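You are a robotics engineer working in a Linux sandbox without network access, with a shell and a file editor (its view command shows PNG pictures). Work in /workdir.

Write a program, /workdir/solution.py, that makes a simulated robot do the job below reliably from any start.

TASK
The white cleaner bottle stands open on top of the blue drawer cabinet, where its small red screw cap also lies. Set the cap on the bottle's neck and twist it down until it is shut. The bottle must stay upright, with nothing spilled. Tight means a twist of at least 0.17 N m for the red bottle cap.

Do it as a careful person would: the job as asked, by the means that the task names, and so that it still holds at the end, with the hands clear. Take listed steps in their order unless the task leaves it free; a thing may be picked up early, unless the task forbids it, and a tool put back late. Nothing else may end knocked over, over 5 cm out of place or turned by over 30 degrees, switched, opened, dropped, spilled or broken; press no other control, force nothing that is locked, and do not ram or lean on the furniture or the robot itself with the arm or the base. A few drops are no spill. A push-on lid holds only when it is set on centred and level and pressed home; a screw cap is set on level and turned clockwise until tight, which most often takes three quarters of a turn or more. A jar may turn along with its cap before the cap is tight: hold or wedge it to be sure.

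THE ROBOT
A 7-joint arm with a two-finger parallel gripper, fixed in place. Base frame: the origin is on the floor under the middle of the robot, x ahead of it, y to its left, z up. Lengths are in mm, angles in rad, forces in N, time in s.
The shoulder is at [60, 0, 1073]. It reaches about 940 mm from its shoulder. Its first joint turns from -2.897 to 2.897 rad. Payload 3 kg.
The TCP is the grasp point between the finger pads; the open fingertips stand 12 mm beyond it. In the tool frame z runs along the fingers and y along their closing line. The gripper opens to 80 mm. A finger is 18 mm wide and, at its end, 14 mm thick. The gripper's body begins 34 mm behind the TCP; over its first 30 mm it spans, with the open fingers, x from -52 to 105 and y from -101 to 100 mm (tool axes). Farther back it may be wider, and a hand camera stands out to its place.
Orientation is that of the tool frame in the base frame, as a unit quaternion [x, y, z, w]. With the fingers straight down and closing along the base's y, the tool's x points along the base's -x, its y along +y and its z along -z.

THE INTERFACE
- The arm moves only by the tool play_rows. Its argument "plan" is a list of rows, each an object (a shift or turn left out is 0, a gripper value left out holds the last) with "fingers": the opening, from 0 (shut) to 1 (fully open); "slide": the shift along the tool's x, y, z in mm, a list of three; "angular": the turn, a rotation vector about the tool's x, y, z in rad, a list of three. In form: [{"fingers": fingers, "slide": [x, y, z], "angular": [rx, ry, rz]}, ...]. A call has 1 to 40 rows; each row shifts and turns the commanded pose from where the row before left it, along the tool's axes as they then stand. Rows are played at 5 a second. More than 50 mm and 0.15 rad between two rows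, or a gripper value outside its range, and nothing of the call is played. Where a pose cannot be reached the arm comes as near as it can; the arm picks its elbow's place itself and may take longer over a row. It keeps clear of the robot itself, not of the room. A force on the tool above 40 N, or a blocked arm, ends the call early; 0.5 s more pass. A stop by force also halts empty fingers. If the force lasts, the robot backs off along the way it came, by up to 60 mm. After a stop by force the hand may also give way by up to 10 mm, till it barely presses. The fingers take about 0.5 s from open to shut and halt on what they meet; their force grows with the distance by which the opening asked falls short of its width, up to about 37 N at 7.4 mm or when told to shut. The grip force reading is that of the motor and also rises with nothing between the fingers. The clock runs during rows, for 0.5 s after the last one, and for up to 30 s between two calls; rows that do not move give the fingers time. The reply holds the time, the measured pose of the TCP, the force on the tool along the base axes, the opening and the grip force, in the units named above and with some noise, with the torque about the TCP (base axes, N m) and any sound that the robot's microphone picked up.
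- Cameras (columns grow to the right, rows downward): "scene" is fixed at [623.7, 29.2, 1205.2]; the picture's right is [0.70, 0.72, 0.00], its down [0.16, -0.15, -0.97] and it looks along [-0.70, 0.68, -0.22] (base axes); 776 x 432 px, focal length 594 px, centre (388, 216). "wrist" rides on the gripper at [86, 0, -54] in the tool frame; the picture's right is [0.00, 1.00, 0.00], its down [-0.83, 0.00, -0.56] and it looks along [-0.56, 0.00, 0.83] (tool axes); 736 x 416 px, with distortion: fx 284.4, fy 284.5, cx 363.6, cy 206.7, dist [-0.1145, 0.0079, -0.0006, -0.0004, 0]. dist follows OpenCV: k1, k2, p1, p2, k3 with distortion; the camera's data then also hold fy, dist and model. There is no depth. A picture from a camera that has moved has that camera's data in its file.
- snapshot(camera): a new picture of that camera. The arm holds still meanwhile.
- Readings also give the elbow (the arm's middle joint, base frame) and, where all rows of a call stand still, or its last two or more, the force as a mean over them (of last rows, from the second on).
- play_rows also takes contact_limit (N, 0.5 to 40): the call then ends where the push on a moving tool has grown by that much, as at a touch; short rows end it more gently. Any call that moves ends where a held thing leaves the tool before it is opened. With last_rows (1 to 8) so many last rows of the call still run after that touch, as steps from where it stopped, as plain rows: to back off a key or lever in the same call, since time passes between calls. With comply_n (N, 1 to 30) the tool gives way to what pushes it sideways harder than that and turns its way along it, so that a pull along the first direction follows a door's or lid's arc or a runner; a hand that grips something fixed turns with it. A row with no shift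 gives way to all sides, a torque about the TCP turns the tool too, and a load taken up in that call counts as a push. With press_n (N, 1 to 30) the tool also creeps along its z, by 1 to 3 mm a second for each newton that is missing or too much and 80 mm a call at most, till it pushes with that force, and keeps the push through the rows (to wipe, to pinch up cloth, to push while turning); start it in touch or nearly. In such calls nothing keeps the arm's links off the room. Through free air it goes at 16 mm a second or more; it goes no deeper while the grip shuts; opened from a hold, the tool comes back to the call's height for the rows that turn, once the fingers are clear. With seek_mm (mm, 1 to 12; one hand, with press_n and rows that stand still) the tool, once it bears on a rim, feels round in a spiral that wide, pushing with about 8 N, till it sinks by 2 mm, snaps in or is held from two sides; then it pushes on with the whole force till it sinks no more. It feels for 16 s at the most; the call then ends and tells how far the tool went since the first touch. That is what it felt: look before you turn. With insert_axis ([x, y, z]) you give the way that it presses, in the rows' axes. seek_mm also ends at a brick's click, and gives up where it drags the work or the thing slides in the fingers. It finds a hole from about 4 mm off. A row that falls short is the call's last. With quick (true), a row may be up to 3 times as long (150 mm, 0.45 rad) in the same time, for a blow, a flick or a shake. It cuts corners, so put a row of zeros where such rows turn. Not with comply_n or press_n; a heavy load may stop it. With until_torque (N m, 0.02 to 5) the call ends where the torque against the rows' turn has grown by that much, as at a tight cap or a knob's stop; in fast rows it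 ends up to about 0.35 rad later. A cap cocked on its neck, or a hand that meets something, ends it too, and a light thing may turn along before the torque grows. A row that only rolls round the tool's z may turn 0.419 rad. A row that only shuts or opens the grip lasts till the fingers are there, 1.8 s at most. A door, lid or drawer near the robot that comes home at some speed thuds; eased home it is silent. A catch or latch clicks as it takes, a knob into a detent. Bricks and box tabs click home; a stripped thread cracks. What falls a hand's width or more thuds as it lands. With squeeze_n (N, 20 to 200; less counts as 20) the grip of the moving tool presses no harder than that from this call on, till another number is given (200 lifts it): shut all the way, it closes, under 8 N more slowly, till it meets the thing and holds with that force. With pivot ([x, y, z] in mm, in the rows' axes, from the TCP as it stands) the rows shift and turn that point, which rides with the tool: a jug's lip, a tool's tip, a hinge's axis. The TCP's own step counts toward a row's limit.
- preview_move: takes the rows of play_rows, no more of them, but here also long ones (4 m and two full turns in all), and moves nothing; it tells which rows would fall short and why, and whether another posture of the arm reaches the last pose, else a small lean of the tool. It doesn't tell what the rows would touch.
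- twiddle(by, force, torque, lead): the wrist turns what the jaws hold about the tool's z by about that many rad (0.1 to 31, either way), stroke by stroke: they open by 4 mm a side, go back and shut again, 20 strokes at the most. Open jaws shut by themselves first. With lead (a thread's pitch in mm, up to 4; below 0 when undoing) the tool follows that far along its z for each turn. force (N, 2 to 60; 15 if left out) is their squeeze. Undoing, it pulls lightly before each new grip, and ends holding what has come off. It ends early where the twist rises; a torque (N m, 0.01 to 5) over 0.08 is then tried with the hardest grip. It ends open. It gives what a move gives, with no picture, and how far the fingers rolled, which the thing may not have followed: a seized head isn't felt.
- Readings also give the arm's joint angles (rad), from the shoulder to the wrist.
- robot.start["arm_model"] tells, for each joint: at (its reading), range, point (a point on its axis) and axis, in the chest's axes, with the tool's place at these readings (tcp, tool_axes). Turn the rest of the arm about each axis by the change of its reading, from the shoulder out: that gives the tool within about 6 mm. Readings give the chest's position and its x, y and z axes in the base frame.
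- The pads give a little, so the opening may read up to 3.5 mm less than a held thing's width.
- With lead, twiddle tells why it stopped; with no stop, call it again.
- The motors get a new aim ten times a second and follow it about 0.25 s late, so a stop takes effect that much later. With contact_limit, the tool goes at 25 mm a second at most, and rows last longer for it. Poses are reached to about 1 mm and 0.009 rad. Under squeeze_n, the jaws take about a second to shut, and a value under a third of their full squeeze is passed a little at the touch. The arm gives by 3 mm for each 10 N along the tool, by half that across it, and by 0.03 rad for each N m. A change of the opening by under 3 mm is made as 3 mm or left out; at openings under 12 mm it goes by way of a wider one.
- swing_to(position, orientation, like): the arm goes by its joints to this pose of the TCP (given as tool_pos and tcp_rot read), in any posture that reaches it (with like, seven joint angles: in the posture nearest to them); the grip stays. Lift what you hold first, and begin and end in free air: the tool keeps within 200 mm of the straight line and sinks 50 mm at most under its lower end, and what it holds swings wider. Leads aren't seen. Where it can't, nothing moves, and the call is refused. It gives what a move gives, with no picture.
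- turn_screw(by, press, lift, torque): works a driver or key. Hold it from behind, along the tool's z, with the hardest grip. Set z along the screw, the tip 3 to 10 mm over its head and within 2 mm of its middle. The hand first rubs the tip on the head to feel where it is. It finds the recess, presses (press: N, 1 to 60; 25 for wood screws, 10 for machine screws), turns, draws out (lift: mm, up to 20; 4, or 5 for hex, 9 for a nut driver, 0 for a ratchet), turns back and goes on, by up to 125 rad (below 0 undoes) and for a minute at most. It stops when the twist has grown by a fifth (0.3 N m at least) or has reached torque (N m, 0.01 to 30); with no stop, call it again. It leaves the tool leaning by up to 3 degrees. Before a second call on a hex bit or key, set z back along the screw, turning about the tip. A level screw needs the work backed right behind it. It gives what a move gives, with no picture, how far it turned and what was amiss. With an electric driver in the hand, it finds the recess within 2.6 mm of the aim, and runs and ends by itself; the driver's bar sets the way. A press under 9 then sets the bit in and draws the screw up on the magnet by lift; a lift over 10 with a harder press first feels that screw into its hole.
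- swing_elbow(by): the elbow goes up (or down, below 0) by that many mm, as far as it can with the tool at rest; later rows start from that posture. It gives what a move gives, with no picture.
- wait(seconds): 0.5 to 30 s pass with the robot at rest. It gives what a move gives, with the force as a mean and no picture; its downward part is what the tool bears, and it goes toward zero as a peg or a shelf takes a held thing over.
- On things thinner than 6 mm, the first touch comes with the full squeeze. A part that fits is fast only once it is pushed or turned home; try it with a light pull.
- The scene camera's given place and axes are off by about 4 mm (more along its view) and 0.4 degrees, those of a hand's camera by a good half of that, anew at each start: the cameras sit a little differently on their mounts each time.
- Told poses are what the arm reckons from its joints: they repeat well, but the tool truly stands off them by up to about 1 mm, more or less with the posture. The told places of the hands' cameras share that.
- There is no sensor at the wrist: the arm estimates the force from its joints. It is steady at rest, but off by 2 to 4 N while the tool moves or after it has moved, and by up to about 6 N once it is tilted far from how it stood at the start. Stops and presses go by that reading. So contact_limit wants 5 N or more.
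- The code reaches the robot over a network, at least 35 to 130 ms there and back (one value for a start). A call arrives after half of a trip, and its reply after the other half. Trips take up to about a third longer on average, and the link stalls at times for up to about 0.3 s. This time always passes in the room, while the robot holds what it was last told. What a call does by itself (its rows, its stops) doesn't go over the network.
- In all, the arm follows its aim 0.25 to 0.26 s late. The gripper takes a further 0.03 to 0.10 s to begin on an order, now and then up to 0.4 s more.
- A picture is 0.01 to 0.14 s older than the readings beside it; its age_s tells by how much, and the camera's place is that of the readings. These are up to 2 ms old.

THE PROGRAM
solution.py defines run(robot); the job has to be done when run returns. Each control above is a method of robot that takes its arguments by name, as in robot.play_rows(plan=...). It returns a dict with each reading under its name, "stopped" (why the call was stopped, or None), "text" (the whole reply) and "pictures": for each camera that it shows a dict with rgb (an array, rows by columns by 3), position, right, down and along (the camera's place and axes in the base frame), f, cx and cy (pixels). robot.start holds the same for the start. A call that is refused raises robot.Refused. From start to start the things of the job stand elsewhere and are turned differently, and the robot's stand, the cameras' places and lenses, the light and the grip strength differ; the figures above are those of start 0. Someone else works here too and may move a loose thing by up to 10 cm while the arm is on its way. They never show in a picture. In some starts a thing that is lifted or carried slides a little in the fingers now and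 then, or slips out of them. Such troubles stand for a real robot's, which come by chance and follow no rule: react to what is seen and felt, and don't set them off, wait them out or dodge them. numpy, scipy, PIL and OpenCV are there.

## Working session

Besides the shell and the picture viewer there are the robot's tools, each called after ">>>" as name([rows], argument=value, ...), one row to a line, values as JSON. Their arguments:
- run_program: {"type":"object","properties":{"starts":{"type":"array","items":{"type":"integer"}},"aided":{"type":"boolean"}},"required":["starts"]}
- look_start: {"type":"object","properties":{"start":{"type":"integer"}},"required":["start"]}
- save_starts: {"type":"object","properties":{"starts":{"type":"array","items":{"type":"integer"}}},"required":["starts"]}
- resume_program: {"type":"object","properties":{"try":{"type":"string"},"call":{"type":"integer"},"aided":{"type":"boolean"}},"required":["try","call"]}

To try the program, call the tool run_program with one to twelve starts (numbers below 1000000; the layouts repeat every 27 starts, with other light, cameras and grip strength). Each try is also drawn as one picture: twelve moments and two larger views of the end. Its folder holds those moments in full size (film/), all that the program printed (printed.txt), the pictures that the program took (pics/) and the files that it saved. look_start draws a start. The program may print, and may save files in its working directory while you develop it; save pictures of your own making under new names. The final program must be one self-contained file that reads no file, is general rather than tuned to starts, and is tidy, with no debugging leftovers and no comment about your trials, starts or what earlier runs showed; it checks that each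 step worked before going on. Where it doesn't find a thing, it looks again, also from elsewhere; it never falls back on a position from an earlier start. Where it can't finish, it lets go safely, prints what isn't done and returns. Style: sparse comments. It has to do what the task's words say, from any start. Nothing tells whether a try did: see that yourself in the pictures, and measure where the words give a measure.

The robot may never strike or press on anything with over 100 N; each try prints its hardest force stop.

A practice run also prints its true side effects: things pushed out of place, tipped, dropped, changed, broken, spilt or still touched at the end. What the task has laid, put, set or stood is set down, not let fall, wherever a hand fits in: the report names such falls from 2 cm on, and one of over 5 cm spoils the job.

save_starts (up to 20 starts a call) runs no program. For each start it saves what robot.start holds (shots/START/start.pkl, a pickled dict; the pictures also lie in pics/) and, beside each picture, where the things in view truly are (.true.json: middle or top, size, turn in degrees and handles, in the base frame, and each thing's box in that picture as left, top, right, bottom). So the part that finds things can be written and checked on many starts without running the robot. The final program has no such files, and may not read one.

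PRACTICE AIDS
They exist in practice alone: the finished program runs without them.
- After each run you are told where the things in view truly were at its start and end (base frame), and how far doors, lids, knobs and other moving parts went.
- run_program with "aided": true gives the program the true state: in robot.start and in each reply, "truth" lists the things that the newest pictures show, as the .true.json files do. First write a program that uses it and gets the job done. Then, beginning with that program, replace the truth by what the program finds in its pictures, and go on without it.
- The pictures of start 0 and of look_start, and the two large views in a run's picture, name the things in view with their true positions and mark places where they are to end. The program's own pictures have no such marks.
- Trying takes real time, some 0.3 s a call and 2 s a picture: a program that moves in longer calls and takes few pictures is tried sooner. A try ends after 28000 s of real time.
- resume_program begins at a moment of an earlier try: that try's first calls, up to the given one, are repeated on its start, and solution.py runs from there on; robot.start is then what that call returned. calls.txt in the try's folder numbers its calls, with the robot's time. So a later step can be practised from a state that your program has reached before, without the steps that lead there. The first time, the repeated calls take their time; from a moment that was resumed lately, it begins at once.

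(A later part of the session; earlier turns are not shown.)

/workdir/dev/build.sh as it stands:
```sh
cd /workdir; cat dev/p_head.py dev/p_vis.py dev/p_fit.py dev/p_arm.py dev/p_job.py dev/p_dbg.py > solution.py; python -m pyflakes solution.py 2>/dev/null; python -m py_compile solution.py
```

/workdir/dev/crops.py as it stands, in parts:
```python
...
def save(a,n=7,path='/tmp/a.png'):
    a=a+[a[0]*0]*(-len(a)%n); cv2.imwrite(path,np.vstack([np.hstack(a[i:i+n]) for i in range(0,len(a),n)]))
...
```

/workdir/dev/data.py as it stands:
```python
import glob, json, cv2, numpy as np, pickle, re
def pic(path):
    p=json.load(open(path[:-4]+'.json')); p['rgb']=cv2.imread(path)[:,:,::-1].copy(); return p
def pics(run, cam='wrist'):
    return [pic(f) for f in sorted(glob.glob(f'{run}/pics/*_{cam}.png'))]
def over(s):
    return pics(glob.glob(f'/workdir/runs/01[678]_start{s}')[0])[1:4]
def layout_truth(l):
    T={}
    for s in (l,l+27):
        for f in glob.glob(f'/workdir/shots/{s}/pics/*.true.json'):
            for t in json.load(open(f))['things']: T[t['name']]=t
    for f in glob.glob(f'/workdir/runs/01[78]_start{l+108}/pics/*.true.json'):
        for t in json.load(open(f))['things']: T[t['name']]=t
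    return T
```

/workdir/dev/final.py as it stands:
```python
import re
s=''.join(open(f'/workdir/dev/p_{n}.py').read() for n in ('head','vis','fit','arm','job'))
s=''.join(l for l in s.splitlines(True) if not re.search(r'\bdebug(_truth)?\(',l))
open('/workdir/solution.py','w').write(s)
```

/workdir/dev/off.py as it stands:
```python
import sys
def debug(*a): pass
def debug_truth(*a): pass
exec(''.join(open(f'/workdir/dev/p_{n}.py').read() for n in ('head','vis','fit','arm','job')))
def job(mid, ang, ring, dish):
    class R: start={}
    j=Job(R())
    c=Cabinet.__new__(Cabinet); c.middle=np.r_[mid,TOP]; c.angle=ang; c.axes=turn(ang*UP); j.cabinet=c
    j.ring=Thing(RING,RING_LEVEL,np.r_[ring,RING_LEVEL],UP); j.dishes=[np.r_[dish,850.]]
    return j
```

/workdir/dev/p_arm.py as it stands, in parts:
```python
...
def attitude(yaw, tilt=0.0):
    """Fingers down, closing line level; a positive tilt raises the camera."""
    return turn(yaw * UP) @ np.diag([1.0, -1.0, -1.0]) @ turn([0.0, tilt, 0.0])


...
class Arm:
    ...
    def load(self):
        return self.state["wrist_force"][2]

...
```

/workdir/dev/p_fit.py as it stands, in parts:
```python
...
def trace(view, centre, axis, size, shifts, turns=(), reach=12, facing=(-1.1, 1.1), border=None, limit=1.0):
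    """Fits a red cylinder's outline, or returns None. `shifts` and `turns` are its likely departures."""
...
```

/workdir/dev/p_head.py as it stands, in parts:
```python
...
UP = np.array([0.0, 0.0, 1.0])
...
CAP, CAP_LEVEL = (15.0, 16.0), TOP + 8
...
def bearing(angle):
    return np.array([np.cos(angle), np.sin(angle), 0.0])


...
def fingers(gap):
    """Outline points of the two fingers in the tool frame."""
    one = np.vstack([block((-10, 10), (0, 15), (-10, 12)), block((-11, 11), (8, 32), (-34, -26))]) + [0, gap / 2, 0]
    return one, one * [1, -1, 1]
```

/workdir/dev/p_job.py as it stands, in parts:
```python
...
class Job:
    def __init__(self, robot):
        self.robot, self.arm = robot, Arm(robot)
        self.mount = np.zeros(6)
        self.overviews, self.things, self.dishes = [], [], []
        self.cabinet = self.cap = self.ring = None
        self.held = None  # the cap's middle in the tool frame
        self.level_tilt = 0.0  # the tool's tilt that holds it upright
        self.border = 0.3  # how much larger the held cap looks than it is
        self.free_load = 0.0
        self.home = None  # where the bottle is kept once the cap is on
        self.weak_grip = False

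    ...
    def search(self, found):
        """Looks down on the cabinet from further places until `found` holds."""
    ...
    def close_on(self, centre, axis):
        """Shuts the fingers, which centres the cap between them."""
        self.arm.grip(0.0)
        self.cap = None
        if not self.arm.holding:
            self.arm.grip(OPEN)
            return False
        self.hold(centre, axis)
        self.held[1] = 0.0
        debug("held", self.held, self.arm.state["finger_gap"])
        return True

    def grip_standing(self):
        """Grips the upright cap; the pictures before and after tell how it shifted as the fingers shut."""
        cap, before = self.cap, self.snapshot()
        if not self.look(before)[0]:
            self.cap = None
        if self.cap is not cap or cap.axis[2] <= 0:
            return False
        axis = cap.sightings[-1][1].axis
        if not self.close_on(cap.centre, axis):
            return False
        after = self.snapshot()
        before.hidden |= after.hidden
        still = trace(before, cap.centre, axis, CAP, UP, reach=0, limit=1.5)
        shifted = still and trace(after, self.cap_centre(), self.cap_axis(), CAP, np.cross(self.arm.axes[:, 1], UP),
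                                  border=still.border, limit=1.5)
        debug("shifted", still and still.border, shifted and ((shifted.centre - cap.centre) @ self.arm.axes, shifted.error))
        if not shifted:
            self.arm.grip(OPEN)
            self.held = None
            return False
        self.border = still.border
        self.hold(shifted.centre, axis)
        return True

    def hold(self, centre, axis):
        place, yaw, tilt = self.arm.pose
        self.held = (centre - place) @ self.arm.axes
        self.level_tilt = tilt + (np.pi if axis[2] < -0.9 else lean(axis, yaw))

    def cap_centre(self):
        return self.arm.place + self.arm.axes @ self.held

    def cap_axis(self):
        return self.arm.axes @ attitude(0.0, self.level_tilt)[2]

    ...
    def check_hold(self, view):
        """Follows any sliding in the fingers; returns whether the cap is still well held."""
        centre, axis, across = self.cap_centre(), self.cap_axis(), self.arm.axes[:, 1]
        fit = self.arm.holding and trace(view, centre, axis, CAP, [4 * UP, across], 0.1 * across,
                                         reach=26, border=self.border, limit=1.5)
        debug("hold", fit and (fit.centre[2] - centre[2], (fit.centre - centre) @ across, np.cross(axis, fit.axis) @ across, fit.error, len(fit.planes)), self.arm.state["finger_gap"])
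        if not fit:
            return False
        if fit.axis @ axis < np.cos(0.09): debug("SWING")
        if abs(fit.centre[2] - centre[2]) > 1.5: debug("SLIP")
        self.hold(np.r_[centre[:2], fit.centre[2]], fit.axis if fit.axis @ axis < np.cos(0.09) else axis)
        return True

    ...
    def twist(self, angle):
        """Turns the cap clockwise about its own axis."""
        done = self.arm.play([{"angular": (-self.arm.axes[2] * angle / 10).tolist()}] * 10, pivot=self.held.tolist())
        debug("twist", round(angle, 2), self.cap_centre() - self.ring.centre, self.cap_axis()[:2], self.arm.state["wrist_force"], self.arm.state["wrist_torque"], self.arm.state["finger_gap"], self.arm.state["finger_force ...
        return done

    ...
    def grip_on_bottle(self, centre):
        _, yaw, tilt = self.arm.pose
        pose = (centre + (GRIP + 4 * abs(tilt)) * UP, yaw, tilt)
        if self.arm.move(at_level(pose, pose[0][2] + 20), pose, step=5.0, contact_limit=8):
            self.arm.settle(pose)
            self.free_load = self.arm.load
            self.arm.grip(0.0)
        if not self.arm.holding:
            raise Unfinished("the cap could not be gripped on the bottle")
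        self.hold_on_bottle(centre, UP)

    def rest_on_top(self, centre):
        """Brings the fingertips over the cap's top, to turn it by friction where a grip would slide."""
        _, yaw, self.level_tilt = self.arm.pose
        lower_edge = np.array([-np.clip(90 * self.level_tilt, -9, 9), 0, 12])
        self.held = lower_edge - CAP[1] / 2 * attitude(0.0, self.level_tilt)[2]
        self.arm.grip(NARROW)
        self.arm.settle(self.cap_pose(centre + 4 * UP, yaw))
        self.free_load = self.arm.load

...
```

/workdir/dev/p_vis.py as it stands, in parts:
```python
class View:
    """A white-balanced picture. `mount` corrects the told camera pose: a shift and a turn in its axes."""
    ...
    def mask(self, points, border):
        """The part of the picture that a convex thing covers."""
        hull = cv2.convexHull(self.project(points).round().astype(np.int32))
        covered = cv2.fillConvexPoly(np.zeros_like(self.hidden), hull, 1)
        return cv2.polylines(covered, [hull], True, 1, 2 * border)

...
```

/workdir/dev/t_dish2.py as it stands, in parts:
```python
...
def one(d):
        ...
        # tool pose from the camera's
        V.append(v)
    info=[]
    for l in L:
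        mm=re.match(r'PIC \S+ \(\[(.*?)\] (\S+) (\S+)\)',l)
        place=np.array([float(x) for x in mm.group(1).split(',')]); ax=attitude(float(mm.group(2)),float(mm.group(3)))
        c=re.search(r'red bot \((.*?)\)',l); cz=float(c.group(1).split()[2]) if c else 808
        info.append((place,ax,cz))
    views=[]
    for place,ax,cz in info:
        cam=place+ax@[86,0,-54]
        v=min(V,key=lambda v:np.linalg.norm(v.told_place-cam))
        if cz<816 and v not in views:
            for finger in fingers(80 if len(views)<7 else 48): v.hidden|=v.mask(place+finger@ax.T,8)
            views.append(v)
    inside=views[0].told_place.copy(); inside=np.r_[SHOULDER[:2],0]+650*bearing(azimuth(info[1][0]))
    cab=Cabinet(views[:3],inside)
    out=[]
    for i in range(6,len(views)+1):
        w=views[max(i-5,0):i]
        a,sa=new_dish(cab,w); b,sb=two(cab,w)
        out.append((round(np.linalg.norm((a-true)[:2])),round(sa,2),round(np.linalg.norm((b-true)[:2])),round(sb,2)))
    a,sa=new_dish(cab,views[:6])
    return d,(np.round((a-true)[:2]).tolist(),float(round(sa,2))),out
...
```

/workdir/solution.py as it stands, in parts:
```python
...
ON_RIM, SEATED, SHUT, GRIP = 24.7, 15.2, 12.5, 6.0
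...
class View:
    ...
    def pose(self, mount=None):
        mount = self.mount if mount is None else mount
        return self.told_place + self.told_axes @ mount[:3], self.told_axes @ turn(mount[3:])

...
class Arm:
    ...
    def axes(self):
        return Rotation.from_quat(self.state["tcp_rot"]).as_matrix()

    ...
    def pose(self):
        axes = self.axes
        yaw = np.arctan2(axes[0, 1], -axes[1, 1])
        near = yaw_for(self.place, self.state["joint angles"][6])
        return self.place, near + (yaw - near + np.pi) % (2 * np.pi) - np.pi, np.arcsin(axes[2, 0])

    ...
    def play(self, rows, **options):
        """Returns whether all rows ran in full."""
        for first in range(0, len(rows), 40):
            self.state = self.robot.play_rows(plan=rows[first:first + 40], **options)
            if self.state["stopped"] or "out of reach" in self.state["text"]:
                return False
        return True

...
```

```bash
cd /workdir; cat > dev/t_across.py <<'E'
import sys,glob,re,numpy as np
def vec(s): return np.array([float(x) for x in s.split(',')])
rows=[]
for d in sorted(sum([glob.glob(f'/workdir/runs/{r}_start*') for r in sys.argv[1:]],[])):
    try: L=open(d+'/debug.txt').read().split('\n')
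    except: continue
    H=[];R=[];T=[];TR=[];yaw=tilt=None;tr=None
    for l in L:
        if l.startswith('held') or l.startswith('put'): H=[];R=[];T=[];TR=[]
        if l.startswith('PIC'):
            m=re.match(r'PIC (\S+) \(\[(.*?)\] (\S+) (\S+)\)',l); yaw,tilt=float(m.group(3)),float(m.group(4))
            b=re.search(r'cleaner \((.*?)\)',l); c=re.search(r'red bot \((.*?)\)',l)
            tr=b and c and np.array([float(x) for x in c.group(1).split()])-[float(x) for x in b.group(1).split()]
            A=np.array([[np.cos(yaw),np.sin(yaw),0],[-np.sin(yaw),np.cos(yaw),0]])
        if l.startswith('hold ('):
            v=[float(x) for x in l[6:].split(')')[0].split()]; H.append(v)
            if T and len(TR)<len(T) and tr is not None and T[-1][2]>20: TR.append(A@tr-T[-1][:2])
        if l.startswith('note (14') and H and not l.endswith('None'):
            g=re.findall(r'\[(.*?)\]',l); R.append(A@(vec(g[0])-vec(g[2])))
        if l.startswith('touch'):
            g=re.findall(r'\[(.*?)\]',l); o=vec(g[1]); T.append(np.r_[A@o,o[2]])
            if o[2]<19 and H and R:
                h=np.array(H); r=np.array(R)
                rows.append((len(T)-1,-h[:,1].mean(),r[:,1].mean(),T[-1][1],T[-1][0],h[:,2].mean(),r[:,0].mean(),tilt,*(np.mean(TR,0) if TR else (np.nan,np.nan)),np.mean([t[2] for t in T[:-1]]) if len(T)>1 else np.nan))
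                print(d[-12:],'miss %d capY %.2f ringY %.2f | final Y %.2f X %.2f | lean %.3f ringX %.2f tilt %.2f | trueerr X %.1f Y %.1f z %.1f'%rows[-1])
                break
np.save('/tmp/rows.npy',np.array(rows))
E
python dev/t_across.py 033 034 037 038 040 041 044 045 046 | sort -k3,3n -s | cut -c1-150
```

```text
033_start300 miss 0 capY -0.81 ringY -0.04 | final Y 0.42 X 0.06 | lean -0.016 ringX -0.27 tilt -0.35 | trueerr X nan Y nan z nan
033_start301 miss 0 capY -0.21 ringY 0.06 | final Y 0.67 X 0.23 | lean -0.006 ringX 0.07 tilt -0.14 | trueerr X nan Y nan z nan
033_start302 miss 0 capY -0.95 ringY -0.08 | final Y -0.22 X 0.06 | lean -0.002 ringX 0.08 tilt -0.43 | trueerr X nan Y nan z nan
033_start303 miss 0 capY -0.14 ringY -0.03 | final Y -0.53 X -0.17 | lean -0.012 ringX -0.22 tilt -0.44 | trueerr X nan Y nan z nan
033_start304 miss 0 capY -0.92 ringY -0.17 | final Y -0.22 X -0.68 | lean -0.012 ringX 0.38 tilt -0.00 | trueerr X nan Y nan z nan
033_start307 miss 0 capY 0.40 ringY 0.09 | final Y 0.33 X -0.66 | lean -0.015 ringX 0.19 tilt 0.01 | trueerr X nan Y nan z nan
033_start308 miss 0 capY -0.59 ringY 0.02 | final Y 0.43 X -0.41 | lean -0.026 ringX 0.10 tilt -0.24 | trueerr X nan Y nan z nan
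033_start311 miss 0 capY 0.75 ringY 0.00 | final Y -0.44 X -0.26 | lean -0.017 ringX 0.06 tilt -0.24 | trueerr X nan Y nan z nan
034_start312 miss 0 capY -0.40 ringY -0.01 | final Y -0.31 X -0.14 | lean -0.049 ringX 0.10 tilt 0.00 | trueerr X nan Y nan z nan
034_start315 miss 0 capY -0.84 ringY -0.11 | final Y -0.08 X -0.25 | lean -0.012 ringX 0.12 tilt -0.14 | trueerr X nan Y nan z nan
034_start318 miss 0 capY -0.86 ringY -0.17 | final Y 0.61 X 0.31 | lean -0.013 ringX 0.33 tilt -0.14 | trueerr X nan Y nan z nan
034_start320 miss 0 capY 0.72 ringY -0.04 | final Y 0.06 X 0.25 | lean -0.031 ringX -0.01 tilt 0.00 | trueerr X nan Y nan z nan
037_start320 miss 0 capY 0.66 ringY 0.01 | final Y 0.14 X -0.17 | lean -0.039 ringX -0.11 tilt 0.00 | trueerr X nan Y nan z nan
037_start321 miss 0 capY -0.78 ringY -0.01 | final Y 0.09 X 0.13 | lean -0.058 ringX -0.16 tilt -0.13 | trueerr X nan Y nan z nan
037_start324 miss 0 capY 0.57 ringY -0.07 | final Y -0.52 X -0.04 | lean -0.046 ringX -0.00 tilt -0.00 | trueerr X nan Y nan z nan
037_start325 miss 0 capY -0.19 ringY 0.07 | final Y -0.53 X -0.16 | lean -0.049 ringX 0.02 tilt 0.00 | trueerr X nan Y nan z nan
037_start327 miss 0 capY 0.52 ringY 0.09 | final Y -0.00 X -0.55 | lean -0.025 ringX -0.30 tilt -0.35 | trueerr X nan Y nan z nan
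037_start330 miss 0 capY -0.68 ringY -0.07 | final Y 0.17 X 0.34 | lean -0.006 ringX 0.04 tilt -0.44 | trueerr X nan Y nan z nan
038_start333 miss 0 capY -0.01 ringY -0.42 | final Y 0.32 X 0.15 | lean -0.004 ringX -0.06 tilt -0.14 | trueerr X nan Y nan z nan
038_start334 miss 0 capY -0.22 ringY -0.17 | final Y 0.59 X 0.03 | lean 0.003 ringX -0.14 tilt -0.14 | trueerr X nan Y nan z nan
038_start335 miss 0 capY -1.12 ringY -12.20 | final Y 0.06 X 0.21 | lean -0.026 ringX 12.81 tilt -0.14 | trueerr X nan Y nan z nan
038_start336 miss 0 capY -0.94 ringY 14.49 | final Y 0.37 X -0.45 | lean -0.015 ringX 9.97 tilt -0.14 | trueerr X nan Y nan z nan
038_start339 miss 0 capY 0.70 ringY 0.27 | final Y -0.02 X -0.30 | lean -0.043 ringX 0.04 tilt 0.00 | trueerr X nan Y nan z nan
040_start320 miss 0 capY 0.82 ringY 0.15 | final Y 0.18 X -0.00 | lean -0.034 ringX -0.16 tilt 0.00 | trueerr X nan Y nan z nan
040_start333 miss 0 capY -0.16 ringY -0.18 | final Y -0.93 X -0.16 | lean 0.000 ringX 0.00 tilt -0.14 | trueerr X nan Y nan z nan
040_start342 miss 0 capY -0.16 ringY -0.12 | final Y -0.09 X -0.17 | lean -0.007 ringX 0.09 tilt -0.14 | trueerr X nan Y nan z nan
041_start346 miss 0 capY -0.54 ringY 0.25 | final Y -0.95 X -0.39 | lean -0.037 ringX 0.00 tilt -0.00 | trueerr X nan Y nan z nan
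041_start350 miss 0 capY -0.53 ringY -0.09 | final Y 0.24 X 0.85 | lean -0.015 ringX -0.02 tilt -0.25 | trueerr X nan Y nan z nan
041_start351 miss 0 capY 0.29 ringY -0.01 | final Y -0.11 X -0.23 | lean 0.065 ringX 0.02 tilt -0.01 | trueerr X nan Y nan z nan
044_start346 miss 0 capY -0.65 ringY -0.18 | final Y 0.20 X 0.27 | lean -0.027 ringX -0.02 tilt -0.00 | trueerr X nan Y nan z nan
044_start347 miss 0 capY -1.21 ringY -0.07 | final Y 0.18 X -0.07 | lean -0.004 ringX 0.10 tilt 0.00 | trueerr X nan Y nan z nan
044_start350 miss 0 capY -0.27 ringY 0.01 | final Y -0.15 X -0.36 | lean -0.012 ringX -0.33 tilt -0.25 | trueerr X nan Y nan z nan
044_start351 miss 0 capY 0.39 ringY 0.11 | final Y -0.10 X -0.39 | lean -0.036 ringX -0.12 tilt -0.01 | trueerr X nan Y nan z nan
044_start352 miss 0 capY -0.39 ringY -0.17 | final Y 0.26 X 0.05 | lean -0.021 ringX -0.32 tilt 0.00 | trueerr X nan Y nan z nan
045_start348 miss 0 capY -1.04 ringY -1.38 | final Y -0.00 X 0.11 | lean 0.020 ringX -0.41 tilt -0.13 | trueerr X nan Y nan z nan
045_start352 miss 0 capY -0.25 ringY 0.00 | final Y -0.21 X -0.25 | lean -0.034 ringX 0.04 tilt 0.00 | trueerr X nan Y nan z nan
045_start355 miss 0 capY 0.27 ringY -0.01 | final Y 0.34 X 0.30 | lean -0.004 ringX 0.12 tilt -0.14 | trueerr X nan Y nan z nan
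045_start356 miss 0 capY -0.92 ringY -0.05 | final Y 0.36 X -0.37 | lean -0.013 ringX 0.11 tilt -0.00 | trueerr X nan Y nan z nan
045_start357 miss 0 capY -0.04 ringY -0.19 | final Y 0.19 X 0.35 | lean -0.013 ringX 0.00 tilt -0.34 | trueerr X nan Y nan z nan
045_start358 miss 0 capY -0.09 ringY -0.10 | final Y -0.66 X 0.18 | lean -0.042 ringX -0.09 tilt 0.00 | trueerr X nan Y nan z nan
045_start361 miss 0 capY -0.73 ringY -0.88 | final Y 0.18 X 0.49 | lean -0.010 ringX 0.26 tilt -0.00 | trueerr X nan Y nan z nan
046_start333 miss 0 capY 0.12 ringY 0.08 | final Y 0.42 X 0.79 | lean -0.010 ringX 0.12 tilt -0.15 | trueerr X nan Y nan z nan
046_start362 miss 0 capY -0.53 ringY 0.06 | final Y 0.15 X -0.61 | lean -0.028 ringX 0.22 tilt -0.25 | trueerr X nan Y nan z nan
034_start314 miss 1 capY -1.03 ringY -0.17 | final Y 0.58 X -2.40 | lean -0.025 ringX 0.29 tilt -0.44 | trueerr X 1.4 Y -0.7 z 24.0
034_start323 miss 1 capY 0.02 ringY -0.09 | final Y 0.43 X -1.42 | lean -0.013 ringX -0.13 tilt -0.43 | trueerr X 2.4 Y 0.3 z 23.8
037_start329 miss 1 capY -0.91 ringY 0.04 | final Y 0.26 X -2.20 | lean -0.018 ringX -0.06 tilt -0.44 | trueerr X 1.8 Y -0.6 z 24.1
038_start338 miss 1 capY -0.17 ringY -14.06 | final Y -0.32 X -3.39 | lean -0.038 ringX 2.63 tilt -0.25 | trueerr X 2.5 Y -0.1 z 23.0
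040_start343 miss 1 capY -0.55 ringY -0.06 | final Y -0.04 X 0.65 | lean 0.025 ringX 0.38 tilt -0.35 | trueerr X -1.3 Y -0.2 z 24.8
040_start344 miss 1 capY -0.89 ringY -0.14 | final Y -0.47 X 0.99 | lean 0.025 ringX -0.03 tilt 0.00 | trueerr X -1.0 Y -0.8 z 24.6
041_start352 miss 1 capY -0.38 ringY 0.18 | final Y -0.20 X 0.94 | lean 0.021 ringX -0.42 tilt -0.01 | trueerr X -0.9 Y -0.5 z 25.5
044_start349 miss 1 capY -1.01 ringY -0.01 | final Y -0.23 X -0.50 | lean -0.001 ringX -0.03 tilt 0.00 | trueerr X -0.2 Y -0.8 z 24.8
045_start349 miss 1 capY -1.23 ringY -0.36 | final Y -0.06 X -0.72 | lean -0.008 ringX 0.06 tilt -0.00 | trueerr X 0.7 Y -1.4 z 23.9
045_start354 miss 1 capY -0.36 ringY 1.79 | final Y 0.74 X 2.19 | lean -0.017 ringX -1.85 tilt 0.01 | trueerr X -1.9 Y 0.1 z 26.1
046_start365 miss 1 capY -0.15 ringY -0.08 | final Y 0.22 X -2.11 | lean -0.057 ringX 0.10 tilt -0.24 | trueerr X 2.3 Y 0.3 z 23.0
046_start368 miss 1 capY -0.92 ringY 0.02 | final Y -0.31 X -2.63 | lean -0.029 ringX -0.23 tilt -0.44 | trueerr X 1.9 Y -1.3 z 23.8
033_start305 miss 2 capY 0.80 ringY 0.07 | final Y 0.11 X -3.29 | lean -0.043 ringX 0.06 tilt -0.14 | trueerr X 3.1 Y 0.6 z 22.5
033_start310 miss 2 capY -0.16 ringY -0.08 | final Y -0.44 X -3.91 | lean -0.023 ringX 0.05 tilt 0.06 | trueerr X 2.0 Y -0.4 z 22.9
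034_start317 miss 2 capY 1.05 ringY -0.08 | final Y -0.60 X -1.91 | lean -0.025 ringX 0.14 tilt -0.25 | trueerr X 2.0 Y 1.2 z 23.3
034_start319 miss 2 capY 0.74 ringY -0.14 | final Y -1.00 X -1.01 | lean -0.039 ringX 0.28 tilt -0.01 | trueerr X 0.7 Y 0.9 z 24.1
034_start322 miss 2 capY 0.17 ringY 0.13 | final Y -0.12 X -0.13 | lean -0.025 ringX 0.14 tilt 0.06 | trueerr X 0.3 Y 0.2 z 24.6
037_start326 miss 2 capY 0.35 ringY -0.12 | final Y -0.14 X -0.22 | lean 0.019 ringX 0.20 tilt -0.13 | trueerr X -0.7 Y 0.4 z 24.8
037_start328 miss 2 capY -1.50 ringY -0.00 | final Y 1.57 X 1.40 | lean 0.024 ringX 0.14 tilt -0.14 | trueerr X -0.9 Y -1.5 z 25.0
037_start332 miss 2 capY 1.09 ringY 0.07 | final Y -0.43 X -0.02 | lean -0.060 ringX -0.07 tilt -0.13 | trueerr X 0.4 Y 1.3 z 24.3
038_start337 miss 2 capY 0.21 ringY -0.17 | final Y 0.32 X -1.75 | lean -0.055 ringX 0.24 tilt -0.00 | trueerr X 2.3 Y 0.3 z 22.5
040_start341 miss 2 capY 0.63 ringY -0.10 | final Y -0.12 X 0.09 | lean -0.007 ringX 0.41 tilt -0.44 | trueerr X 0.2 Y 1.2 z 24.1
040_start345 miss 2 capY 0.32 ringY -0.12 | final Y -0.42 X -1.80 | lean -0.031 ringX 0.01 tilt -0.14 | trueerr X 1.7 Y 0.4 z 23.4
041_start349 miss 2 capY -1.15 ringY 0.05 | final Y 0.42 X 1.06 | lean 0.022 ringX 0.13 tilt -0.00 | trueerr X -0.9 Y -1.1 z 25.1
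041_start353 miss 2 capY 1.29 ringY 0.03 | final Y -0.28 X -0.52 | lean -0.026 ringX 0.01 tilt 0.00 | trueerr X 0.5 Y 1.3 z 23.9
046_start363 miss 2 capY -1.03 ringY -0.14 | final Y 0.85 X -1.05 | lean -0.009 ringX 0.32 tilt -0.14 | trueerr X -0.2 Y -1.1 z 24.0
040_start330 miss 3 capY -0.85 ringY -0.16 | final Y -0.08 X -0.44 | lean -0.023 ringX 0.26 tilt -0.43 | trueerr X 0.7 Y -0.4 z 24.1
044_start348 miss 3 capY -1.11 ringY -0.02 | final Y 0.61 X -1.36 | lean -0.021 ringX 0.00 tilt -0.00 | trueerr X 1.7 Y -1.5 z 22.9
033_start306 miss 4 capY 1.22 ringY 0.05 | final Y -0.51 X -1.42 | lean -0.027 ringX 0.14 tilt -0.14 | trueerr X 1.6 Y 1.3 z 23.3
045_start359 miss 4 capY 0.89 ringY 0.06 | final Y -1.52 X -2.85 | lean -0.048 ringX 0.01 tilt -0.15 | trueerr X 2.2 Y 0.8 z 23.1
045_start360 miss 4 capY -1.04 ringY 0.04 | final Y 0.67 X 0.52 | lean -0.002 ringX -0.46 tilt -0.14 | trueerr X -0.7 Y -1.0 z 25.0
037_start313 miss 5 capY -0.94 ringY 0.00 | final Y 2.10 X -1.59 | lean -0.044 ringX 0.00 tilt -0.00 | trueerr X 1.3 Y -1.0 z 23.1
046_start364 miss 5 capY -1.26 ringY -0.02 | final Y 0.95 X -2.08 | lean -0.042 ringX 0.15 tilt -0.00 | trueerr X 0.9 Y -1.2 z 23.5
041_start347 miss 6 capY -1.54 ringY 0.12 | final Y 1.19 X 1.12 | lean 0.038 ringX -0.06 tilt 0.00 | trueerr X -1.1 Y -1.3 z 25.1
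045_start353 miss 6 capY 1.50 ringY -0.01 | final Y -2.54 X -2.73 | lean -0.029 ringX 0.60 tilt -0.01 | trueerr X 1.6 Y 1.3 z 22.7
046_start367 miss 6 capY -0.90 ringY -0.02 | final Y 2.65 X -0.66 | lean -0.048 ringX 0.03 tilt -0.00 | trueerr X 0.7 Y -1.0 z 23.7
033_start309 miss 8 capY -1.33 ringY 0.06 | final Y 0.33 X -1.94 | lean -0.017 ringX 0.15 tilt -0.25 | trueerr X 1.2 Y -1.8 z 23.4
046_start366 miss 8 capY -1.25 ringY -0.04 | final Y 2.26 X -0.79 | lean -0.058 ringX 0.05 tilt 0.01 | trueerr X 1.5 Y -1.4 z 23.3
037_start331 miss 9 capY -1.19 ringY -0.01 | final Y 2.07 X 0.01 | lean -0.021 ringX 0.17 tilt 0.00 | trueerr X -0.6 Y -1.3 z 24.9
038_start340 miss 9 capY -1.09 ringY -5.49 | final Y 1.85 X -1.28 | lean -0.037 ringX 0.10 tilt -0.00 | trueerr X 1.0 Y -1.0 z 23.7
034_start316 miss 10 capY -1.30 ringY -0.07 | final Y 1.63 X -1.77 | lean -0.013 ringX -0.04 tilt -0.35 | trueerr X 2.0 Y -1.3 z 23.6
```

```bash
cd /workdir; cat > dev/t_along.py <<'E'
import sys,glob,re,numpy as np
def vec(s): return np.array([float(x) for x in s.split(',')])
rows=[]
for d in sorted(sum([glob.glob(f'/workdir/runs/{r}_start*') for r in sys.argv[1:]],[])):
    try: L=open(d+'/debug.txt').read().split('\n')
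    except: continue
    H=[];pend=None;done=False
    for l in L:
        if l.startswith('held') or l.startswith('put'): H=[];done=False;pend=None
        if l.startswith('PIC'):
            m=re.match(r'PIC (\S+) \(\[(.*?)\] (\S+) (\S+)\)',l); p=vec(m.group(2)); yaw,tilt=float(m.group(3)),float(m.group(4))
            b=re.search(r'cleaner \((.*?)\)',l); c=re.search(r'red bot \((.*?)\) (\d+)',l)
            tr=b and c and np.array([float(x) for x in c.group(1).split()])-[float(x) for x in b.group(1).split()]
            A=np.array([[np.cos(yaw),np.sin(yaw),0],[-np.sin(yaw),np.cos(yaw),0]])
            if pend is not None and not done and len(H)>=3:
                E=[A@(t-(pend+q-p)) for q,t,v,_ in H[-3:] if t is not None]
                h=np.array([v for _,_,v,_ in H[-3:]])
                if E: rows.append((*np.mean(E,0),-h[:,1].mean(),h[:,2].mean(),tilt,H[-1][3],h[:,3].mean()))
                done=True
            ct=int(c.group(2)) if c else 0
        if l.startswith('hold ('): H.append((p,tr,[float(x) for x in l[6:].split(')')[0].split()],ct))
        if l.startswith('touch'): pend=vec(re.findall(r'\[(.*?)\]',l)[1])
r=np.array(rows); r=r[(abs(r[:,:2])<5).all(1)]
print(len(r),'X mean/std',r[:,0].mean(),r[:,0].std(),'Y',r[:,1].mean(),r[:,1].std())
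def reg(y,cols,name):
    X=np.column_stack([np.ones(len(y))]+cols); k=np.linalg.lstsq(X,y,rcond=None)[0]; print(name,k.round(2),'resid',(y-X@k).std().round(2))
reg(r[:,1],[r[:,2]],'Y~capY')
reg(r[:,0],[r[:,3]],'X~lean')
reg(r[:,0],[r[:,4]],'X~tilt')
reg(r[:,0],[r[:,3],r[:,4]],'X~lean,tilt')
print(np.bincount(r[:,5].astype(int)))
for t in (0,-.14,-.25,-.35,-.44):
    s=abs(r[:,4]-t)<.04; print(t,s.sum(),r[s,0].mean().round(2),r[s,0].std().round(2),np.polyfit(r[s,3],r[s,0],1).round(1))
E
python dev/t_along.py 033 034 037 038 040 041 044 045 046
```

```text
86 X mean/std 0.4350673750593597 1.0612289443570597 Y -0.2289430921093752 0.8140473698530902
Y~capY [0.11 1.03] resid 0.28
X~lean [ -0.15 -27.41] resid 0.84
X~tilt [ 0.29 -1.17] resid 1.05
X~lean,tilt [ -0.43 -29.48  -1.92] resid 0.79
[65 14  1  2  4]
0 37 0.18 0.97 [-23.2  -0.4]
-0.14 22 0.27 1.05 [-33.3  -0.3]
-0.25 9 1.22 0.84 [-38.8   0.2]
-0.35 5 0.23 1.2 [-51.9  -0.2]
-0.44 9 0.84 0.95 [-68.7  -0.2]
```

```bash
cd /workdir; cat > dev/t_along2.py <<'E'
import sys,glob,re,numpy as np,pickle
sys.path.insert(0,'/workdir/dev')
from off import *
from data import *
from multiprocessing import Pool
def vec(s): return np.array([float(x) for x in s.split(',')])
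def one(d):
    out=[]
    try: L=open(d+'/debug.txt').read().split('\n')
    except: return out
    import json
    files=sorted(glob.glob(d+'/pics/*_wrist.png')); places=np.array([json.load(open(f[:-3]+'json'))['position'] for f in files])
    H=[];pend=None;done=False
    for l in L:
        if l.startswith('held') or l.startswith('put'): H=[];done=False;pend=None
        if l.startswith('held') and l.count('[')>1: border=float(re.findall(r'\] (\S+)',l)[0])
        if l.startswith('shifted') and 'None' not in l: border=float(l.split()[1])
        if l.startswith('look'):
            g=re.findall(r'\[(.*?)\]',l); mount=vec(g[0]); ring=vec(g[-1])
        if l.startswith('PIC'):
            m=re.match(r'PIC (\S+) \(\[(.*?)\] (\S+) (\S+)\)',l); p=vec(m.group(2)); yaw,tilt=float(m.group(3)),float(m.group(4))
            b=re.search(r'cleaner \((.*?)\)',l); c=re.search(r'red bot \((.*?)\) (\d+)',l)
            tr=b and c and np.array([float(x) for x in c.group(1).split()])-[float(x) for x in b.group(1).split()]
            A=np.array([[np.cos(yaw),np.sin(yaw),0],[-np.sin(yaw),np.cos(yaw),0]])
            if pend is not None and not done and len(H)>=3:
                done=True
                if any(h[1] is None for h in H[-3:]) or H[-1][3]>1: continue
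                E=[A@(t-(pend+q-p)) for q,t,*_ in H[-3:]]
                S=[]
                for q,t,v,_,y,ti in H[-3:]:
                    ax=attitude(y,ti); i=np.linalg.norm(places-(q+ax@[86,0,-54]),axis=1).argmin()
                    view=View(pic(files[i]),mount)
                    for finger in fingers(28.7): view.hidden|=view.mask(q+finger@ax.T,8)
                    centre=ring+pend+q-p
                    f=trace(view,centre,UP,CAP,[4*UP,3*ax[:,1],4*bearing(y)],reach=26,border=border,limit=1.5)
                    g=trace(view,centre,UP,CAP,[4*UP,3*ax[:,1],4*bearing(y)],reach=26,limit=1.5)
                    S.append([*(A@(f.centre-centre) if f else (np.nan,)*2),(A@(g.centre-centre))[0] if g else np.nan,g.border if g else np.nan,v[2]])
                out.append((*np.mean(E,0),*np.nanmean(S,0),tilt,border,np.nanstd(np.array(S)[:,0])))
            ct=int(c.group(2)) if c else 0
        if l.startswith('hold ('): H.append((p,tr,[float(x) for x in l[6:].split(')')[0].split()],ct,yaw,tilt))
        if l.startswith('touch'): pend=vec(re.findall(r'\[(.*?)\]',l)[1])
    return out
if __name__=='__main__':
    D=sorted(sum([glob.glob(f'/workdir/runs/{r}_start*') for r in sys.argv[1:]],[]))
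    r=np.array(sum(Pool(4).map(one,D),[])); r=r[(abs(r[:,:2])<5).all(1)&np.isfinite(r).all(1)]; np.save('/tmp/al.npy',r)
    def reg(y,cols,name):
        X=np.column_stack([np.ones(len(y))]+cols); k=np.linalg.lstsq(X,y,rcond=None)[0]; print(name,k.round(2),'resid',(y-X@k).std().round(2))
    print(len(r),r[:,0].std(),r[:,9].mean())
    reg(r[:,1],[r[:,3]],'Y'); reg(r[:,0],[r[:,2]],'X~fixed'); reg(r[:,0],[r[:,4]],'X~free'); reg(r[:,0],[r[:,6]],'X~lean')
    reg(r[:,0],[r[:,2],r[:,8]],'X~fixed,border'); reg(r[:,0],[r[:,2],r[:,8],r[:,7]],'X~fixed,border,tilt'); reg(r[:,0],[r[:,2],r[:,4],r[:,6],r[:,7],r[:,8]],'all')
E
python dev/t_along2.py 033 034 037 038 040 041 044 045 046 2>&1 | tail
```

```text
79 1.0611839355986317 0.2588802250011882
Y [0.11 0.95] resid 0.24
X~fixed [-0.4   0.88] resid 0.69
X~free [ 0.34 -0.2 ] resid 1.06
X~lean [ -0.28 -32.22] resid 0.81
X~fixed,border [ 0.78  0.88 -2.93] resid 0.62
X~fixed,border,tilt [ 1.56  0.94 -4.46  1.61] resid 0.59
all [ 1.53  0.83  0.33 -5.3   0.79 -4.41] resid 0.58
```

```bash
cd /workdir; python - <<'E'
s=open('dev/t_along2.py').read()
a=s.index("                S=[]"); b=s.index("            ct=int(")
s=s[:a]+'''                views=[]
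                for q,t,v,_,y,ti in H[-3:]:
                    ax=attitude(y,ti); i=np.linalg.norm(places-(q+ax@[86,0,-54]),axis=1).argmin()
                    view=View(pic(files[i]),mount)
                    for finger in fingers(28.7): view.hidden|=view.mask(q+finger@ax.T,8)
                    views.append((view,ring+pend+q-p,ax,y))
                res=[]
                for k,m_,tn in CFG:
                    off=np.zeros(3); le=[]
                    for view,centre,ax,y in views:
                        f=trace(view,centre+off,UP,CAP,[4*UP,ax[:,1],k*bearing(y)],tn*ax[:,1],reach=26,border=border*m_,limit=1.5)
                        if f: off=f.centre-centre; le.append(np.cross(UP,f.axis)@ax[:,1])
                    res.append([*(np.mean(E,0)-A@off),max(map(abs,le)),len(le)])
                out.append(res)
'''+s[b:]
s=s[:s.index("if __name__")]+'''CFG=[(k,m,t) for t in (0.1,0.03) for k in (0.0001,0.5,1,3) for m in (1,1.3,1.6)]
if __name__=='__main__':
    D=sorted(sum([glob.glob(f'/workdir/runs/{r}_start*') for r in sys.argv[1:]],[]))
    r=np.array(sum(Pool(4).map(one,D),[])); r=r[(abs(r[:,0,:2])<5).all(1)]
    for i,c in enumerate(CFG): print(c,'X %.2f %.2f  Y %.2f %.2f  lean max %.3f p90 %.3f ok %.2f  within %.2f'%(r[:,i,0].mean(),r[:,i,0].std(),r[:,i,1].mean(),r[:,i,1].std(),r[:,i,2].max(),np.percentile(r[:,i,2],90),r[:,i,3].mean(),(np.hypot(r[:,i,0],r[:,i,1])<1.1).mean()))
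'''
open('dev/t_along3.py','w').write(s)
E
time python dev/t_along3.py 033 034 037 038 040 041 044 045 046 2>&1 | tail -30
```

```text
(0.0001, 1, 0.1) X 0.42 1.06  Y 0.11 0.28  lean max 0.082 p90 0.059 ok 3.00  within 0.62
(0.0001, 1.3, 0.1) X 0.42 1.06  Y 0.10 0.27  lean max 0.100 p90 0.080 ok 3.00  within 0.62
(0.0001, 1.6, 0.1) X 0.42 1.06  Y 0.09 0.28  lean max 0.136 p90 0.110 ok 3.00  within 0.62
(0.5, 1, 0.1) X 0.36 0.92  Y 0.11 0.28  lean max 0.070 p90 0.049 ok 3.00  within 0.71
(0.5, 1.3, 0.1) X 0.11 0.96  Y 0.10 0.28  lean max 0.088 p90 0.062 ok 3.00  within 0.77
(0.5, 1.6, 0.1) X -0.21 1.07  Y 0.10 0.27  lean max 0.099 p90 0.073 ok 3.00  within 0.68
(1, 1, 0.1) X 0.35 0.81  Y 0.10 0.28  lean max 0.073 p90 0.038 ok 3.00  within 0.80
(1, 1.3, 0.1) X -0.15 0.92  Y 0.10 0.28  lean max 0.078 p90 0.044 ok 3.00  within 0.78
(1, 1.6, 0.1) X -0.69 1.07  Y 0.10 0.28  lean max 0.082 p90 0.051 ok 3.00  within 0.56
(3, 1, 0.1) X 0.44 0.93  Y 0.10 0.28  lean max 0.075 p90 0.038 ok 3.00  within 0.70
(3, 1.3, 0.1) X -0.23 1.02  Y 0.10 0.28  lean max 0.078 p90 0.040 ok 3.00  within 0.68
(3, 1.6, 0.1) X -0.91 1.13  Y 0.10 0.28  lean max 0.081 p90 0.042 ok 3.00  within 0.47
(0.0001, 1, 0.03) X 0.42 1.06  Y 0.11 0.28  lean max 0.080 p90 0.056 ok 3.00  within 0.62
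(0.0001, 1.3, 0.03) X 0.42 1.06  Y 0.10 0.27  lean max 0.099 p90 0.077 ok 3.00  within 0.62
(0.0001, 1.6, 0.03) X 0.42 1.06  Y 0.09 0.28  lean max 0.131 p90 0.106 ok 3.00  within 0.62
(0.5, 1, 0.03) X 0.21 0.89  Y 0.11 0.28  lean max 0.062 p90 0.039 ok 3.00  within 0.78
(0.5, 1.3, 0.03) X -0.14 0.98  Y 0.10 0.28  lean max 0.079 p90 0.048 ok 3.00  within 0.75
(0.5, 1.6, 0.03) X -0.55 1.14  Y 0.10 0.27  lean max 0.086 p90 0.057 ok 3.00  within 0.56
(1, 1, 0.03) X 0.05 0.80  Y 0.11 0.28  lean max 0.056 p90 0.027 ok 3.00  within 0.85
(1, 1.3, 0.03) X -0.54 0.94  Y 0.11 0.28  lean max 0.062 p90 0.031 ok 3.00  within 0.67
(1, 1.6, 0.03) X -1.14 1.10  Y 0.11 0.27  lean max 0.066 p90 0.035 ok 3.00  within 0.39
(3, 1, 0.03) X -0.01 0.85  Y 0.11 0.28  lean max 0.060 p90 0.025 ok 3.00  within 0.80
(3, 1.3, 0.03) X -0.72 0.95  Y 0.11 0.28  lean max 0.062 p90 0.027 ok 3.00  within 0.62
(3, 1.6, 0.03) X -1.42 1.06  Y 0.11 0.28  lean max 0.065 p90 0.029 ok 3.00  within 0.32
real	1m33.585s
user	3m1.574s
sys	0m0.586s
```

```bash
cd /workdir; cp dev/p_job.py dev/p_job_v6.py; python - <<'E'
p='dev/p_job.py'; s=open(p).read()
def rep(a,b):
    global s
    assert s.count(a)==1,(a,s.count(a))
    s=s.replace(a,b)
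rep('''        self.free_load = 0.0
''','''        self.skew = 0.0  # where along the closing line the fingers meet
        self.free_load = 0.0
''')
rep('''        self.hold(centre, axis)
        self.held[1] = 0.0
        debug("held"''','''        self.hold(centre, axis)
        self.held[1] = self.skew
        debug("held"''')
rep('''        shifted = still and trace(after, self.cap_centre(), self.cap_axis(), CAP, np.cross(self.arm.axes[:, 1], UP),
                                  border=still.border, limit=1.5)
''','''        shifted = still and trace(after, self.cap_centre(), self.cap_axis(), CAP, np.eye(3)[:2],
                                  border=still.border, limit=1.5)
''')
rep('''        fit = self.arm.holding and trace(view, centre, axis, CAP, [4 * UP, across], 0.1 * across,
''','''        fit = self.arm.holding and trace(view, centre, axis, CAP, np.diag([1, 1, 4]), 0.04 * across,
''')
rep('''        self.hold(np.r_[centre[:2], fit.centre[2]], fit.axis if fit.axis @ axis < np.cos(0.09) else axis)
''','''        self.hold(fit.centre, fit.axis if fit.axis @ axis < np.cos(0.09) else axis)
        self.skew = self.held[1]
        debug("skew", self.skew, (fit.centre - centre) @ bearing(self.arm.pose[1]))
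''')
rep('''        self.held[1] = 0.0
        self.ring.centre[:2]''','''        self.held[1] = self.skew
        self.ring.centre[:2]''')
rep('''        pose = (centre + (GRIP + 4 * abs(tilt)) * UP, yaw, tilt)
''','''        pose = (centre + (GRIP + 4 * abs(tilt)) * UP - self.skew * self.arm.axes[:, 1], yaw, tilt)
''')
rep("-9, 9), 0, 12])","-9, 9), self.skew, 12])")
rep('''        done = self.arm.play([{"angular": (-self.arm.axes[2] * angle / 10).tolist()}] * 10, pivot=self.held.tolist())
''','''        done = self.arm.play([{"angular": (-self.arm.axes[2] * angle / 10).tolist()}] * 10, pivot=self.held.tolist())
''')
open(p,'w').write(s)
p='dev/final.py'; s=open(p).read()
rep("open('/workdir/solution.py','w')","""s=re.sub(r'done = (self.arm.play\\(.*\\))\\n        return done\\n',r'return \\1\\n',s)
open('/workdir/solution.py','w')""")
open(p,'w').write(s)
E
cat > dev/t_creep.py <<'E'
import sys,glob,re,numpy as np
for r in sys.argv[1:]:
  for d in sorted(glob.glob(f'/workdir/runs/{r}_start*')):
    L=open(d+'/debug.txt').read().split('\n'); on=False; P=[];F=[];H=0;sk=[]
    for l in L:
        if l.startswith('press'): on=True
        if l.startswith('skew'): sk.append(float(l.split()[1]))
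        if on and l.startswith('TRUE rel'): P.append([float(x) for x in re.search(r'\((.*?)\)',l).group(1).split()][:2])
        if l.startswith('twist'): F.append(np.hypot(*[float(x) for x in re.search(r'\((.*?)\)',l).group(1).split()][:2]))
        if l.startswith('HOME'): H+=1
    if P: print(d[-12:],'path %.0f  end %.0f side force mean %.1f max %.1f homes %d skew %s'%(np.linalg.norm(np.diff(P,axis=0),axis=1).sum(),np.linalg.norm(np.subtract(P[-1],P[0])),np.mean(F),max(F),H,sk[-1:] and round(sk[-1],2)))
E
python dev/t_creep.py 045 046; sh dev/build.sh
```

```text
045_start348 path 18  end 6 side force mean 2.1 max 3.4 homes 1 skew []
045_start349 path 5  end 2 side force mean 1.7 max 4.7 homes 0 skew []
045_start352 path 13  end 4 side force mean 2.6 max 4.3 homes 0 skew []
045_start353 path 5  end 3 side force mean 2.8 max 4.9 homes 0 skew []
045_start354 path 5  end 3 side force mean 2.3 max 3.4 homes 0 skew []
045_start355 path 7  end 2 side force mean 1.7 max 3.3 homes 0 skew []
045_start356 path 5  end 2 side force mean 1.4 max 2.7 homes 0 skew []
045_start357 path 8  end 2 side force mean 2.6 max 5.4 homes 0 skew []
045_start358 path 6  end 2 side force mean 4.2 max 8.3 homes 0 skew []
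045_start359 path 8  end 2 side force mean 2.7 max 4.0 homes 0 skew []
045_start360 path 8  end 2 side force mean 3.5 max 6.9 homes 0 skew []
045_start361 path 17  end 1 side force mean 2.9 max 4.7 homes 1 skew []
046_start333 path 3  end 1 side force mean 1.8 max 3.0 homes 0 skew []
046_start362 path 19  end 8 side force mean 2.3 max 3.4 homes 1 skew []
046_start363 path 19  end 13 side force mean 2.7 max 4.9 homes 1 skew []
046_start364 path 7  end 3 side force mean 1.7 max 3.4 homes 0 skew []
046_start365 path 8  end 4 side force mean 2.3 max 4.3 homes 0 skew []
046_start366 path 11  end 1 side force mean 2.6 max 5.6 homes 1 skew []
046_start367 path 3  end 1 side force mean 1.6 max 3.7 homes 0 skew []
046_start368 path 13  end 2 side force mean 2.2 max 5.1 homes 1 skew []
```

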